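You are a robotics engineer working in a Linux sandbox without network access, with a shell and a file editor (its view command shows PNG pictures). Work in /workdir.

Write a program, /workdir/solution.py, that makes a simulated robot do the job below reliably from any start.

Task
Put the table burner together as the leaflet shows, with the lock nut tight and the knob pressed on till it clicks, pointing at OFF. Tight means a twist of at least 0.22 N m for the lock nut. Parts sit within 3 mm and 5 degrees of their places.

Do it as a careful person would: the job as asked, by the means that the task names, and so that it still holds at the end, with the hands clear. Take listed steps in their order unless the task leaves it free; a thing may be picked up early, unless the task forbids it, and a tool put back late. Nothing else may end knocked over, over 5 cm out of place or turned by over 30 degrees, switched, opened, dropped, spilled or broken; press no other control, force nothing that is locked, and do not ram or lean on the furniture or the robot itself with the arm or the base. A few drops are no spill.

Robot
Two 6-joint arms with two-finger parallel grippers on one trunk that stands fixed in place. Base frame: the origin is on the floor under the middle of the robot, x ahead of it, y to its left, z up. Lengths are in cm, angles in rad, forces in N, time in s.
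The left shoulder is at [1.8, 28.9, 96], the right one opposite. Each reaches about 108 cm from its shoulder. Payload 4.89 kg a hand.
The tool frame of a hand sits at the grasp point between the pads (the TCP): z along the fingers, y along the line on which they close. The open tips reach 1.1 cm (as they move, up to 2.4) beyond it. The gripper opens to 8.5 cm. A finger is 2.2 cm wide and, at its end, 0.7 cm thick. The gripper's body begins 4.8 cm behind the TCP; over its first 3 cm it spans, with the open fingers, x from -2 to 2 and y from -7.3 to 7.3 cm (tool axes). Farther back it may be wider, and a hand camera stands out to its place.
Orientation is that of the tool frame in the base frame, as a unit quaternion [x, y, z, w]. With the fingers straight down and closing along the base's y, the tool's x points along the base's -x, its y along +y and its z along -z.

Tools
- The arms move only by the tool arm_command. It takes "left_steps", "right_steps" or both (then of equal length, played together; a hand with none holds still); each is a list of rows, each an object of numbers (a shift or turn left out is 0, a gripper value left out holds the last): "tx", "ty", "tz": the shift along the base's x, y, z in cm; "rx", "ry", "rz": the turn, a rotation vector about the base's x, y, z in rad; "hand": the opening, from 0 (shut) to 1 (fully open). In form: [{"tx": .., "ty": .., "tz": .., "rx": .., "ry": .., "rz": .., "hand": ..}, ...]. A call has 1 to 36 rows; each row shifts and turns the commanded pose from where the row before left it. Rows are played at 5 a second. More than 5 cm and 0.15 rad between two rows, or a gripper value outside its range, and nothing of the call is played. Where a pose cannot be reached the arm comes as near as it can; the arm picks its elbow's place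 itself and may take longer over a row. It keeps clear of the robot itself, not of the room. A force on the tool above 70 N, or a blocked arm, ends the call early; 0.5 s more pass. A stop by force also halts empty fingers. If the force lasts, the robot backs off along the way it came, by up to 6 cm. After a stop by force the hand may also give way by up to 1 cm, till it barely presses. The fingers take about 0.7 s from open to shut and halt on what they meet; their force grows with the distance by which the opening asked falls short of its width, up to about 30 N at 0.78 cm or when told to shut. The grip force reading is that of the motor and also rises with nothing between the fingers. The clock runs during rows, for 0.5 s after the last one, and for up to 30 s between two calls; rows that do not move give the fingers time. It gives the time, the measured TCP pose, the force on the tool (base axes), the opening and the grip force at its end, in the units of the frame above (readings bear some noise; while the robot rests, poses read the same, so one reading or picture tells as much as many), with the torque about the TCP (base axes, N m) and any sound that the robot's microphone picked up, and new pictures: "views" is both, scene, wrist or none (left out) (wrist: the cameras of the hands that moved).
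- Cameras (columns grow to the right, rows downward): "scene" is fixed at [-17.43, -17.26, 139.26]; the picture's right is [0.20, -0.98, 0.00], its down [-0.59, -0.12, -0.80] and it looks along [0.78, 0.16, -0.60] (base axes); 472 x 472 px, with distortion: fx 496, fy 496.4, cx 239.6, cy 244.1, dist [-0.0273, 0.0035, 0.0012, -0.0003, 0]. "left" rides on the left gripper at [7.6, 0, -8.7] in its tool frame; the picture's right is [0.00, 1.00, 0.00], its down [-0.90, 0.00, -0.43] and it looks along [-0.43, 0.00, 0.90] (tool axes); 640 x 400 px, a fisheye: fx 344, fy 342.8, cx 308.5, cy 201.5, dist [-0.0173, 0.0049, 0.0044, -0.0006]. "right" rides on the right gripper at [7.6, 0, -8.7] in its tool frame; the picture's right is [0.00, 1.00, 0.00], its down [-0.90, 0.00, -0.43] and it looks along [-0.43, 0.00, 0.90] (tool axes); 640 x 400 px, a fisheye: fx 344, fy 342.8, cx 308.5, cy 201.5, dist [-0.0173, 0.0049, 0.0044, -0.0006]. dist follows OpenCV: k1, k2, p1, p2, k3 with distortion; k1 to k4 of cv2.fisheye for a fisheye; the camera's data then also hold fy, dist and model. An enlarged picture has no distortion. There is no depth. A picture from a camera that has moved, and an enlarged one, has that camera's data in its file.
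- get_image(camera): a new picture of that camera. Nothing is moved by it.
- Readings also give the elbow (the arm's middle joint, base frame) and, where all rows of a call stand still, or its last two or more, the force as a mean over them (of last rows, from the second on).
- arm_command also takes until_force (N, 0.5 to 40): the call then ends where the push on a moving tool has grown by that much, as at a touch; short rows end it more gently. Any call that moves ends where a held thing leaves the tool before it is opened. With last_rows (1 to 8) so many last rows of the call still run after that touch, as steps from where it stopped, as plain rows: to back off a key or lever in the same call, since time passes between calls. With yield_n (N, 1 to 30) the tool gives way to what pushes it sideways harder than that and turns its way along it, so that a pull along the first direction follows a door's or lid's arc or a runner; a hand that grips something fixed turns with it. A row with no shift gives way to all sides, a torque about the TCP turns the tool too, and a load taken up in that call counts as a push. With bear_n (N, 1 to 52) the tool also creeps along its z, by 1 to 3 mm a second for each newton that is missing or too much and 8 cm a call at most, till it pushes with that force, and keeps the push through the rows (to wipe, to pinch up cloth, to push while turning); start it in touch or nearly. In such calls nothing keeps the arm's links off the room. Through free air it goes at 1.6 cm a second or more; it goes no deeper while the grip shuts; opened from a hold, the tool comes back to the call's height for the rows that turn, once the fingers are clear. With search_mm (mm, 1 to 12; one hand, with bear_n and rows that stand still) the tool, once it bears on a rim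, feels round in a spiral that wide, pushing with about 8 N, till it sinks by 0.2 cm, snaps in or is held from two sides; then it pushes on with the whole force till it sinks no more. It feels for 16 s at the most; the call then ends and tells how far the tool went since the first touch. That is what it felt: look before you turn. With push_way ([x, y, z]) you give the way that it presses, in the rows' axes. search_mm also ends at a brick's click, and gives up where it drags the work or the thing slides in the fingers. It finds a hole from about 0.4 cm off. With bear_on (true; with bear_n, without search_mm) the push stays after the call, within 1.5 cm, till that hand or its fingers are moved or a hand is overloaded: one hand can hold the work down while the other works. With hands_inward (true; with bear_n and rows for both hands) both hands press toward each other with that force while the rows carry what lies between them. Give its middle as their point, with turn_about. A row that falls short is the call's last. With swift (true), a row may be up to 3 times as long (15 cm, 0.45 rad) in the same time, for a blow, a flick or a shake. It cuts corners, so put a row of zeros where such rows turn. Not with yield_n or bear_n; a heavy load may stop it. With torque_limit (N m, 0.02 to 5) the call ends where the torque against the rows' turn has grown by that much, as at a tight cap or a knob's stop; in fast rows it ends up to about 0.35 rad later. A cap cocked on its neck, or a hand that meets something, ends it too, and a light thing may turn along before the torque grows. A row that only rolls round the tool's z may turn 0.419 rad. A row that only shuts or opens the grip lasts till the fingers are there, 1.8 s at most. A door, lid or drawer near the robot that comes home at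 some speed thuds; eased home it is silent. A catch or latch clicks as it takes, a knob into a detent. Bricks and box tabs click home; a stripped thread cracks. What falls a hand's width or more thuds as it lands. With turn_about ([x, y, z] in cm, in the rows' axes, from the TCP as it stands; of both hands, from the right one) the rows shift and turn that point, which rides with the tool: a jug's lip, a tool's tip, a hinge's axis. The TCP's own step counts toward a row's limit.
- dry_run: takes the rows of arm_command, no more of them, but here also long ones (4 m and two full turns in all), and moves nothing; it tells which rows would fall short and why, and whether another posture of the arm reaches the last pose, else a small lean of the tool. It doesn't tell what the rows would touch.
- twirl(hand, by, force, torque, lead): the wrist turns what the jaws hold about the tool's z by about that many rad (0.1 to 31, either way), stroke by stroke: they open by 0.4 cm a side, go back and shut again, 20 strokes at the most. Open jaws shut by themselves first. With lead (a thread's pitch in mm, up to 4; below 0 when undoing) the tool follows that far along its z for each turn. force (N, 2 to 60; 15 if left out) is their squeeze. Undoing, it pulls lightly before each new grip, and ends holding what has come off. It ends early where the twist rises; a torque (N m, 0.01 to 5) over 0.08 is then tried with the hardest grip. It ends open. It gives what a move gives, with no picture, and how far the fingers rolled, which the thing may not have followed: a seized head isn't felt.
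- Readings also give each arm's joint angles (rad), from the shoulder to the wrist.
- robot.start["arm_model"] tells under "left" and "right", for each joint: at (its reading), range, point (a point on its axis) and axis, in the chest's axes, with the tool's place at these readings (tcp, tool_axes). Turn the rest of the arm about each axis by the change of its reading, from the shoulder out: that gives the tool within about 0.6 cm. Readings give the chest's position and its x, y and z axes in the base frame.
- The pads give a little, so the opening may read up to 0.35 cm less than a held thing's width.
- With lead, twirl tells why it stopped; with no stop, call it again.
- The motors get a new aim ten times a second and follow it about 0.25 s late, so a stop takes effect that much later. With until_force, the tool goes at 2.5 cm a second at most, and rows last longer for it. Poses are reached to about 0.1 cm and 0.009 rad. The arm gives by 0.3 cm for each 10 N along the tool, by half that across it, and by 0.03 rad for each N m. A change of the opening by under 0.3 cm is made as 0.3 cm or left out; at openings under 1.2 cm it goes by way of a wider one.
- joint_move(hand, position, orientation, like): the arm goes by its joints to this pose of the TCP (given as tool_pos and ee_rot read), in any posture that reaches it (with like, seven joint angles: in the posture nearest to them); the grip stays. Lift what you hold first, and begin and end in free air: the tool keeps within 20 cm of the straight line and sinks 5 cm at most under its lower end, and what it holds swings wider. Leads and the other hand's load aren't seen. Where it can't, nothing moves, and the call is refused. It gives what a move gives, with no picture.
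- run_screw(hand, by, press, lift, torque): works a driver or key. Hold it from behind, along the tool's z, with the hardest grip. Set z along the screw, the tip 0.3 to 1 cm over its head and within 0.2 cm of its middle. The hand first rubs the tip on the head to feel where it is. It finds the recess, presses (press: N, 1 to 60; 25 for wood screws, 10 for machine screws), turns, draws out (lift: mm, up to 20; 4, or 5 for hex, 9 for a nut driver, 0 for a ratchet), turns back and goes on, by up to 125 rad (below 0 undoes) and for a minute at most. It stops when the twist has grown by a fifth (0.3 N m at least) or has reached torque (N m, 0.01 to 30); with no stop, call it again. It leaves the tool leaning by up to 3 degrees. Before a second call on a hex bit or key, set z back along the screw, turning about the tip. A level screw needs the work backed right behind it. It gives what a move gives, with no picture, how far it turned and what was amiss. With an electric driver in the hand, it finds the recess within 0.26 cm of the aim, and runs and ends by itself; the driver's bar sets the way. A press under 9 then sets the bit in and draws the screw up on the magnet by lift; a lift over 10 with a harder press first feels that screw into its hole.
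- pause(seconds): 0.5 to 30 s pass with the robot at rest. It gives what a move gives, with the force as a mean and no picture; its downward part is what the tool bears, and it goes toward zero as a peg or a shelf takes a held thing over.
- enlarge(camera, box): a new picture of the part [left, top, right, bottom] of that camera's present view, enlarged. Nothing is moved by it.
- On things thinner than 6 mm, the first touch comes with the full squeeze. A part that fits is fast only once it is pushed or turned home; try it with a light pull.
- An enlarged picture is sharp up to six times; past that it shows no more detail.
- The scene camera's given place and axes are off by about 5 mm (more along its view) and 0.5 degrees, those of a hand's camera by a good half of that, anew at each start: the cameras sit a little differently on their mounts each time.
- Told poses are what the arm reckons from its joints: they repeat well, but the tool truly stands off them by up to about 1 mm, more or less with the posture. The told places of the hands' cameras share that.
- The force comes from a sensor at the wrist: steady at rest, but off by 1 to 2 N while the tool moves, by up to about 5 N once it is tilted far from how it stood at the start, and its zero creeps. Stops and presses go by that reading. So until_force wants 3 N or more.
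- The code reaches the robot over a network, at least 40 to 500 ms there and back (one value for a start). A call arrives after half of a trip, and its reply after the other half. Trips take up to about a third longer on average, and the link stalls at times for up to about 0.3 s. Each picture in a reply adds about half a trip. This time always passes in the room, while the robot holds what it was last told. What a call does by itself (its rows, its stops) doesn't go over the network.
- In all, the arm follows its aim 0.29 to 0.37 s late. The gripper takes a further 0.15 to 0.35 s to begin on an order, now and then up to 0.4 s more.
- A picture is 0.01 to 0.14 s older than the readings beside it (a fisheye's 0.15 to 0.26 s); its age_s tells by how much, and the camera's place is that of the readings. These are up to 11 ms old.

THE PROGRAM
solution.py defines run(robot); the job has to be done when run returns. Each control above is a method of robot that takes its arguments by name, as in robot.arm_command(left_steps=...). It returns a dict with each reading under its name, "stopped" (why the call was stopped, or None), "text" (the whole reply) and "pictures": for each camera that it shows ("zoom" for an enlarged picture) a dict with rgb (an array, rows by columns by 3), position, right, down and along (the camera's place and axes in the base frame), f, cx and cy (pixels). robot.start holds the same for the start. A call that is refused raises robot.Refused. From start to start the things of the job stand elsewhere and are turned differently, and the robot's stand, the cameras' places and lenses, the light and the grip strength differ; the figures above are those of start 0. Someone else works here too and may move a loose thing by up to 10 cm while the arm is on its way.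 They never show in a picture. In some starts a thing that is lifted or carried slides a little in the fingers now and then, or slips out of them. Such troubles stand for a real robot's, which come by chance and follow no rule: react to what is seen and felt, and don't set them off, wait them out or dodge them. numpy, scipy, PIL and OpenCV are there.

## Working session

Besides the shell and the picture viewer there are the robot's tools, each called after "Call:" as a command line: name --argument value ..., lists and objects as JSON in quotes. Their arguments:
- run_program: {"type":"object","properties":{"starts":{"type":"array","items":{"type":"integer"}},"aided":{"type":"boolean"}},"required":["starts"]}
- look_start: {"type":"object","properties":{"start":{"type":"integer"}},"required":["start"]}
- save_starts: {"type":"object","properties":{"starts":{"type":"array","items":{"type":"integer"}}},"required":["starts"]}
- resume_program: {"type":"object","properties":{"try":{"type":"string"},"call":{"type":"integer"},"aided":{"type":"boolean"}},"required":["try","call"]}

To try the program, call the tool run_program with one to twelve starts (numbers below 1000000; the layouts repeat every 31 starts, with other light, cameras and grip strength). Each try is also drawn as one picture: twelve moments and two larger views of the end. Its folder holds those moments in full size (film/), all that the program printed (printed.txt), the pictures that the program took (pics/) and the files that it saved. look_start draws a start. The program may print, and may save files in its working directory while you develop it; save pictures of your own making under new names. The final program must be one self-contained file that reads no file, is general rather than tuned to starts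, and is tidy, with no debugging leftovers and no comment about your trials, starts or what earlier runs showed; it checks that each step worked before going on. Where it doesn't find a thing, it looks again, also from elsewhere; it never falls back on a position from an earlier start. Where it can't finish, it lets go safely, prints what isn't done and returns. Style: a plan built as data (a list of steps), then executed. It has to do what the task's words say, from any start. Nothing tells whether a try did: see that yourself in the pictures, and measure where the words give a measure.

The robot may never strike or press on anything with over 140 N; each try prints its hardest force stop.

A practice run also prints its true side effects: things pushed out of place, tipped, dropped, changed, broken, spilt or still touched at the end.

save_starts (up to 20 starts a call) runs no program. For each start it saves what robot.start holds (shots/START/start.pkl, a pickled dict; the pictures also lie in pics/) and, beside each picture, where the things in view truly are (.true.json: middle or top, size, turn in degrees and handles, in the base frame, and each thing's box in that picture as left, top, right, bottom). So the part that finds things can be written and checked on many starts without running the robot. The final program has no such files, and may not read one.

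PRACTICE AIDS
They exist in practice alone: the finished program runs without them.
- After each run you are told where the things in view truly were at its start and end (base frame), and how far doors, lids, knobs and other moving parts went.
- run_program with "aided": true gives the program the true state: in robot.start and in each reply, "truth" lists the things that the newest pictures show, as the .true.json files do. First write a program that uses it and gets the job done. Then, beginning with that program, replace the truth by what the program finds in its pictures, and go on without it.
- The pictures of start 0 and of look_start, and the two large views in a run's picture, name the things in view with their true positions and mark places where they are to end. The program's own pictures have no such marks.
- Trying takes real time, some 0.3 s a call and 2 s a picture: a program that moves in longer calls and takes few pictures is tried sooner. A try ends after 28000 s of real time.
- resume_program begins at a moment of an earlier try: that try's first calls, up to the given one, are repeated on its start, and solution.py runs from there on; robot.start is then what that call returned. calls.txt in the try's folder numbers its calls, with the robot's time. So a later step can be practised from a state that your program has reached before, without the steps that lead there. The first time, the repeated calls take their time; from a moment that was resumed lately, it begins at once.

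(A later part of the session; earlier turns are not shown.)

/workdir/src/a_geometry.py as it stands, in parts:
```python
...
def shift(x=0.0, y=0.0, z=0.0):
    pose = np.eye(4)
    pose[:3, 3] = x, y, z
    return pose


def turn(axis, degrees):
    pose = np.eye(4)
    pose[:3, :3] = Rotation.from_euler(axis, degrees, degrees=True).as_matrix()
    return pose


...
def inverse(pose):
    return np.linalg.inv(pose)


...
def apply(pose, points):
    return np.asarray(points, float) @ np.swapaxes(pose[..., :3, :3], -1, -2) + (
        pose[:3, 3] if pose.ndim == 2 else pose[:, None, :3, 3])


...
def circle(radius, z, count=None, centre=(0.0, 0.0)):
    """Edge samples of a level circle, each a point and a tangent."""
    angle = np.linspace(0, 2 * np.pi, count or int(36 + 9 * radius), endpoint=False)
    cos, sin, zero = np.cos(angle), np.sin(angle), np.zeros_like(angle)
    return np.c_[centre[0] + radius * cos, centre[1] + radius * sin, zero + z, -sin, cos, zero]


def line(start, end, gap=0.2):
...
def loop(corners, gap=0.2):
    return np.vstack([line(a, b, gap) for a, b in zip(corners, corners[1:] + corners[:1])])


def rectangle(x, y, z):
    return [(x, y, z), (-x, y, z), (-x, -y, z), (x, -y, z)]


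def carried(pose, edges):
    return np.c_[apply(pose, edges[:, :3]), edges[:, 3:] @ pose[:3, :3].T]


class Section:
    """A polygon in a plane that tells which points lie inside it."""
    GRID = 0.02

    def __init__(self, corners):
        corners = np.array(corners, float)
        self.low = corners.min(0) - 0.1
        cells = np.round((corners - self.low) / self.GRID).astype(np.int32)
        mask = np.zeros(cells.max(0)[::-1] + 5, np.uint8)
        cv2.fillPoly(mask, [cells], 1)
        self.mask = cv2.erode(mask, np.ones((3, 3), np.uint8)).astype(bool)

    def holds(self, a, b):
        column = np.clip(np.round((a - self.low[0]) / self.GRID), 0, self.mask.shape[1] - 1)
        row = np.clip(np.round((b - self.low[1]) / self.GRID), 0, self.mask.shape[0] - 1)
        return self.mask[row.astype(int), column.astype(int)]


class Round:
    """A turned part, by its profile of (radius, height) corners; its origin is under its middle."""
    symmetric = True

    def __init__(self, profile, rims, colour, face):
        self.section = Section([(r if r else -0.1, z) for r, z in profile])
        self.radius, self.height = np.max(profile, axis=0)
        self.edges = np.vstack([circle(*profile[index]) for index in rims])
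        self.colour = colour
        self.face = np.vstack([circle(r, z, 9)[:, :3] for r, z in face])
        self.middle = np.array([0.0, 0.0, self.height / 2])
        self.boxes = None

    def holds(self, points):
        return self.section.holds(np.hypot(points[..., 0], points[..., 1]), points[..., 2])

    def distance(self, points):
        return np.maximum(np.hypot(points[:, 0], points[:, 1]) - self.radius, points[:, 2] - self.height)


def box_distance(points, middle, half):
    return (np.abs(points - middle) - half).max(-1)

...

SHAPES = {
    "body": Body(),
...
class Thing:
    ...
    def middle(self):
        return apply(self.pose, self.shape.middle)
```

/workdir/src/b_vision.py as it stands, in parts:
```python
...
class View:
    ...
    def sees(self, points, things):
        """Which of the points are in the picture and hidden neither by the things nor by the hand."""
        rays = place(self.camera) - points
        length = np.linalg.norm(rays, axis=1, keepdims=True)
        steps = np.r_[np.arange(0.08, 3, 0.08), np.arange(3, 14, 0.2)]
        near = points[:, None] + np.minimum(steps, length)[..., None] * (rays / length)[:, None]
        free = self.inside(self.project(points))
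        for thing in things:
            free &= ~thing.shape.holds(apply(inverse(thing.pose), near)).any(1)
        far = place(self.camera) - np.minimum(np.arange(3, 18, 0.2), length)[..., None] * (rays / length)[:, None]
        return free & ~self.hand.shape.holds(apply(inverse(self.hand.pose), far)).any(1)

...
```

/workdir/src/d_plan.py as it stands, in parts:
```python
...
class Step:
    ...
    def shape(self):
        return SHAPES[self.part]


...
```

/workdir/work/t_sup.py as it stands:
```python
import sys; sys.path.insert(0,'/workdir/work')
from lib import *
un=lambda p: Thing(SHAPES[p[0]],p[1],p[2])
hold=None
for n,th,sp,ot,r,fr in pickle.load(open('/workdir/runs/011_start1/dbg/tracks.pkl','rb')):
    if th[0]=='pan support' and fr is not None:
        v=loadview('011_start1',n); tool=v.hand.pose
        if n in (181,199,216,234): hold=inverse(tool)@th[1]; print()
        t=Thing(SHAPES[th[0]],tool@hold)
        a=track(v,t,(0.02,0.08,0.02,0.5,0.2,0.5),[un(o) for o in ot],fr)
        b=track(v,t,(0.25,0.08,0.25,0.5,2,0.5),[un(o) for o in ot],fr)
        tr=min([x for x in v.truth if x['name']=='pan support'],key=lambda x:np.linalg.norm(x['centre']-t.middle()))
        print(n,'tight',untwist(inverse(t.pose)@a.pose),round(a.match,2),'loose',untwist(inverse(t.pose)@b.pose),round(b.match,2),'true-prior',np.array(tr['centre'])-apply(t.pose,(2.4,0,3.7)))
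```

View /workdir/work/a.png

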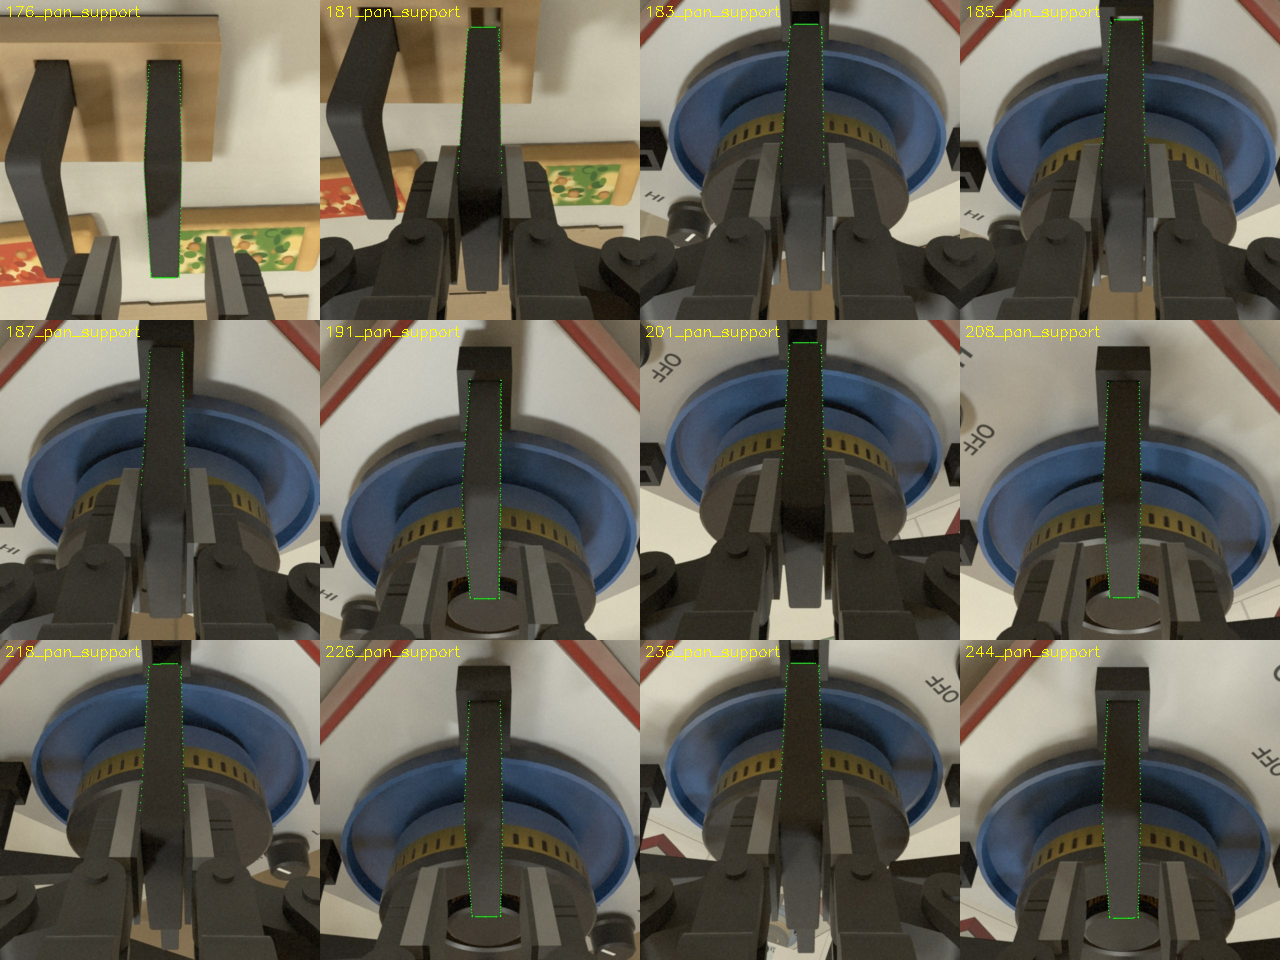

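```bash
cd /workdir && cp -r src src_v1 && python3 - <<'E'
s=open('src/a_geometry.py').read()
i=s.index('class Section:')
s=s[:i]+'''class Section:
    """A polygon in a plane that tells how far points lie outside it, up to 4 cm."""
    GRID, BORDER = 0.02, 200

    def __init__(self, corners):
        corners = np.array(corners, float)
        self.low = corners.min(0) - self.GRID * self.BORDER
        cells = np.round((corners - self.low) / self.GRID).astype(np.int32)
        mask = np.zeros(cells.max(0)[::-1] + self.BORDER, np.uint8)
        cv2.fillPoly(mask, [cells], 1)
        outside, inside = (cv2.distanceTransform(part, cv2.DIST_L2, 5) for part in (1 - mask, mask))
        self.field = (outside - inside) * self.GRID

    def distance(self, a, b):
        column = np.clip(np.round((a - self.low[0]) / self.GRID), 0, self.field.shape[1] - 1)
        row = np.clip(np.round((b - self.low[1]) / self.GRID), 0, self.field.shape[0] - 1)
        return self.field[row.astype(int), column.astype(int)]


def box_distance(points, middle, half):
    return (np.abs(points - middle) - half).max(-1)


class Round:
    """A turned part, by its profile of (radius, height) corners; its origin is under its middle."""
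    symmetric = True

    def __init__(self, profile, rims, colour, face):
        self.section = Section([(r if r else -0.5, z) for r, z in profile])
        self.radius, self.height = np.max(profile, axis=0)
        self.edges = np.vstack([circle(*profile[index]) for index in rims])
        self.colour = colour
        self.face = np.vstack([circle(r, z, 9)[:, :3] for r, z in face])
        self.middle = np.array([0.0, 0.0, self.height / 2])
        outline = np.vstack([profile, loop([(r, z, 0) for r, z in profile], 1.0)[::2, :2]])
        self.skin = np.vstack([circle(r, z, int(8 + 5 * r))[:, :3] for r, z in outline])
        self.lies = [np.eye(4)] + [turn("x", 90)] * int(self.radius < 2.0)

    def distance(self, points):
        return self.section.distance(np.hypot(points[..., 0], points[..., 1]), points[..., 2])


class Support:
    """An L-shaped pan support; its origin is under its leg and its arm points along x."""
    symmetric = False
    colour = "black"
    HALF = 0.6
    OUTLINE = [(-1.0, 0.0), (-1.0, 6.9), (-0.85, 7.25), (-0.5, 7.4), (5.7, 7.4), (5.8, 7.3), (5.8, 6.5),
               (5.7, 6.42), (1.35, 5.75), (1.0, 5.35), (1.0, 0.0)]

    def __init__(self):
        self.section = Section(self.OUTLINE)
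        faces = [[(x, y, z) for x, z in self.OUTLINE] for y in (-self.HALF, self.HALF)]
        across = [line((x, -self.HALF, z), (x, self.HALF, z), 0.05)
                  for x, z in [(-1.0, 0.0), (1.0, 0.0), (5.77, 7.37)]]
        self.edges = np.vstack([loop(face, 0.25) for face in faces] + across)
        self.face = np.array([(x, 0.0, 6.9) for x in np.linspace(0, 5.2, 7)]
                             + [(0.0, 0.0, z) for z in np.linspace(2.0, 6.0, 6)])
        self.middle = np.array([1.6, 0.0, 4.9])
        self.skin = np.vstack(faces + [loop(face, 0.7)[:, :3] for face in faces])
        self.radius, self.height = 5.6, 7.4
        self.lies = [turn("x", 90), turn("x", -90), np.eye(4)]

    def distance(self, points):
        return np.maximum(np.abs(points[..., 1]) - self.HALF, self.section.distance(points[..., 0], points[..., 2]))


class Block:
    """The drying block; its origin is on the table under the middle of its row of slots."""
    symmetric = False
    colour = "wood"
    SLOTS = [shift(-0.1, y, 0.5) @ turn("y", 3.0) for y in (6.6, 2.2, -2.2, -6.6)]

    def __init__(self):
        boxes = [loop(rectangle(3.0, 8.8, z), 0.4) for z in (0.0, 2.4)]
        self.edges = carried(shift(1.1), np.vstack(boxes))
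        self.face = np.array([(x, y, 2.4) for x in (-1.4, 1.0, 3.4) for y in (-8.2, -4.4, 0.0, 4.4, 8.2)])
        self.middle = np.array([1.1, 0.0, 1.2])
        self.radius, self.height = 10.5, 2.4

    def distance(self, points):
        return box_distance(points, self.middle, (3.0, 8.8, 1.2))


class Body:
    """The burner body; its origin is on its top plate under the stem, and OFF lies along y."""
    symmetric = False
    colour = "black"
    HEIGHT = 6.0
    SPINDLE = shift(0.0, -12.82, 0.0)
    SOCKET_TOP = 1.8
    SOCKETS = [turn("z", angle) @ shift(10.5) @ turn("z", 180) for angle in (135, -135, 45, -45)]
    BOSS = [(-0.5, -0.5), (2.97, -0.5), (2.97, 0.63), (2.8, 0.8), (0.9, 0.8), (0.9, 2.2), (0.7, 2.4),
            (0.7, 3.45), (0.55, 3.6), (-0.5, 3.6)]
    BOXES = [((0, -2.5, -3.0), (11.5, 13.5, 3.0)), ((0, -12.82, 0.68), (0.3, 0.3, 0.69)), ((0, 12, -3), (7, 1.5, 0.8))]

    def __init__(self):
        self.section = Section(self.BOSS)
        outer, inner = (1.452, 1.052), (1.035, 0.635)
        socket = np.vstack([loop(rectangle(*outer, self.SOCKET_TOP)), loop(rectangle(*inner, self.SOCKET_TOP), 0.3),
                            loop(rectangle(*outer, 0.0), 0.3)]
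                           + [line((x, y, 0.0), (x, y, z), 0.4) for x, y, z in rectangle(*outer, self.SOCKET_TOP)])
        self.edges = np.vstack([carried(pose, socket) for pose in self.SOCKETS]
                               + [circle(2.8, 0.8), circle(0.55, 3.6, 20),
                                  circle(0.9, 0.13, 30, self.SPINDLE[:2, 3])])
        self.face = np.vstack([apply(pose, rectangle(1.2, 0.8, self.SOCKET_TOP)) for pose in self.SOCKETS])
        self.middle = np.zeros(3)
        self.radius, self.height = 12.0, 3.6

    def distance(self, points):
        x, y, z = np.abs(points[..., 0]), np.abs(points[..., 1]), points[..., 2]
        along, across = np.abs((x + y) * 0.5 ** 0.5 - 10.5), np.abs(x - y) * 0.5 ** 0.5
        sockets = np.maximum(np.abs(np.maximum(along - 1.245, across - 0.845)) - 0.21, np.abs(z - 0.9) - 0.9)
        return np.min([sockets, self.section.distance(np.hypot(x, y), z)]
                      + [box_distance(points, *box) for box in self.BOXES], axis=0)


def fingertip(width):
    """How far the fingertips reach beyond the TCP at this opening."""
    return 2.42 - 5.715 * (1 - np.sqrt(1 - ((width / 2 - 0.62) / 5.715) ** 2))


class Gripper:
    """The hand at one opening, in the tool's frame."""

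    def __init__(self, width):
        self.half, self.tip = width / 2, fingertip(width)
        finger = [(x, self.half + y, self.tip - back) for x in np.linspace(-1.1, 1.1, 5)
                  for y, back in [(0, 0), (0.7, 0), (0, 1.0), (1.35, 0.7), (1.35, 2.0), (1.4, 3.7)]]
        link = [(x, min(self.half + y, 7.3), self.tip - back) for x in (-2, 0, 2)
                for y, back in [(2.4, 4.2), (4.5, 7), (6, 9)]]
        palm = [(x, y, -7.0) for x in (-3.7, 3.7) for y in (0, 2, 4)]
        camera = [(x, y, -7.0) for x in (6.0, 8.0, 10.0) for y in (0, 2.5)]
        half = np.array(finger + link + palm + camera)
        self.skin = np.vstack([half, half * (1, -1, 1)])

    def hides(self, points):
        x, y, back = np.abs(points[..., 0]), np.abs(points[..., 1]) - self.half, self.tip - points[..., 2]
        finger = (x < 1.2) & (y > -0.05) & (y < 1.5) & (back > -0.1)
        inner = np.maximum(-0.1 - 0.8 * np.maximum(back - 4.8, 0), 0.5 - self.half)
        link = (x < 2.1) & (back > 3.7) & (y > inner) & (y < np.minimum(2.4 + 0.8 * (back - 3.7), 6.5))
        return finger | link | ((x < 3.7) & (y + self.half < 4.4) & (points[..., 2] < -7.0))


'''+s[s.index('SHAPES = {'):]
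open('src/a_geometry.py','w').write(s)
s=open('src/b_vision.py').read()
s=s.replace("free &= ~thing.shape.holds(apply(inverse(thing.pose), near)).any(1)","free &= thing.distance(near).min(1) > -0.03")
s=s.replace("self.hand.shape.holds(","self.hand.shape.hides(")
open('src/b_vision.py','w').write(s)
s=open('src/a_geometry.py').read()
s=s.replace('''        return apply(self.pose, self.shape.middle)
''','''        return apply(self.pose, self.shape.middle)

    def distance(self, points):
        return self.shape.distance(apply(inverse(self.pose), points))
''')
open('src/a_geometry.py','w').write(s)
E
python3 work/t_sup.py
```

```text
181 tight [ 0.04 -0.06  0.03  0.19 -0.26  0.23] 0.91 loose [ 0.08 -0.06 -0.02  0.17 -0.9   0.23] 0.9 true-prior [-0.03 -0.07  0.05]
183 tight [ 0.03 -0.07  0.02  0.04 -0.2  -0.01] 0.92 loose [ 0.07 -0.07 -0.02  0.02 -0.76 -0.03] 0.92 true-prior [-0.07  0.02  0.04]
185 tight [ 0.08 -0.06  0.05 -0.   -0.49  0.51] 0.83 loose [-0.12 -0.04  0.09  0.04 -1.08  0.56] 0.83 true-prior [-0.1   0.03  0.09]
187 tight [ 0.06 -0.05  0.02  0.02 -0.3   0.35] 0.88 loose [ 0.29 -0.08 -0.13 -0.14 -1.78  0.42] 0.89 true-prior [-0.11 -0.04  0.08]

199 tight [ 0.09 -0.03  0.03 -0.12 -0.4   0.01] 0.92 loose [ 0.06 -0.03  0.08 -0.11  0.23  0.02] 0.93 true-prior [-0.02  0.01  0.07]
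201 tight [ 0.07 -0.01  0.02 -0.17 -0.3   0.06] 0.93 loose [ 0.07 -0.01  0.03 -0.17 -0.08  0.07] 0.94 true-prior [-0.06 -0.09  0.06]
203 tight [ 0.05 -0.    0.02  0.01 -0.22  0.19] 0.94 loose [ 0.03 -0.    0.04 -0.01  0.11  0.13] 0.93 true-prior [-0.01 -0.11  0.07]
205 tight [ 0.03  0.    0.02 -0.11 -0.22  0.05] 0.79 loose [ 0.17  0.01  0.06 -0.07 -0.75  0.15] 0.82 true-prior [-0.05 -0.04  0.02]

216 tight [ 0.02  0.02  0.03 -0.09 -0.21 -0.17] 0.92 loose [ 0.02  0.02  0.02 -0.1  -0.34 -0.18] 0.93 true-prior [-0.09 -0.01  0.07]
218 tight [ 0.03  0.05 -0.01  0.13 -0.06  0.01] 0.92 loose [ 0.06  0.05 -0.04  0.14 -0.36  0.01] 0.93 true-prior [0.07 0.09 0.05]
220 tight [ 0.08  0.02  0.02  0.2  -0.35 -0.08] 0.87 loose [ 0.09  0.02  0.02  0.17 -0.33 -0.1 ] 0.89 true-prior [0.05 0.07 0.01]
222 tight [ 0.    0.02  0.01  0.21 -0.08 -0.15] 0.86 loose [ 0.    0.02  0.02  0.23 -0.11 -0.12] 0.86 true-prior [0.07 0.07 0.02]

234 tight [-0.01  0.    0.01 -0.14 -0.04  0.01] 0.96 loose [-0.01  0.    0.01 -0.14 -0.03  0.02] 0.96 true-prior [-0.12 -0.02  0.06]
236 tight [ 0.02  0.   -0.02 -0.05  0.06 -0.11] 0.85 loose [ 0.06  0.   -0.06 -0.   -0.18 -0.03] 0.87 true-prior [ 0.05 -0.09  0.07]
238 tight [ 0.04  0.01 -0.   -0.02 -0.09  0.03] 0.87 loose [ 0.07  0.01 -0.04  0.   -0.4   0.  ] 0.89 true-prior [ 0.07 -0.14  0.03]
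240 tight [ 0.    0.01 -0.   -0.08  0.01 -0.04] 0.86 loose [ 0.15  0.03 -0.05  0.13  0.04  0.01] 0.81 true-prior [ 0.06 -0.07  0.06]
```

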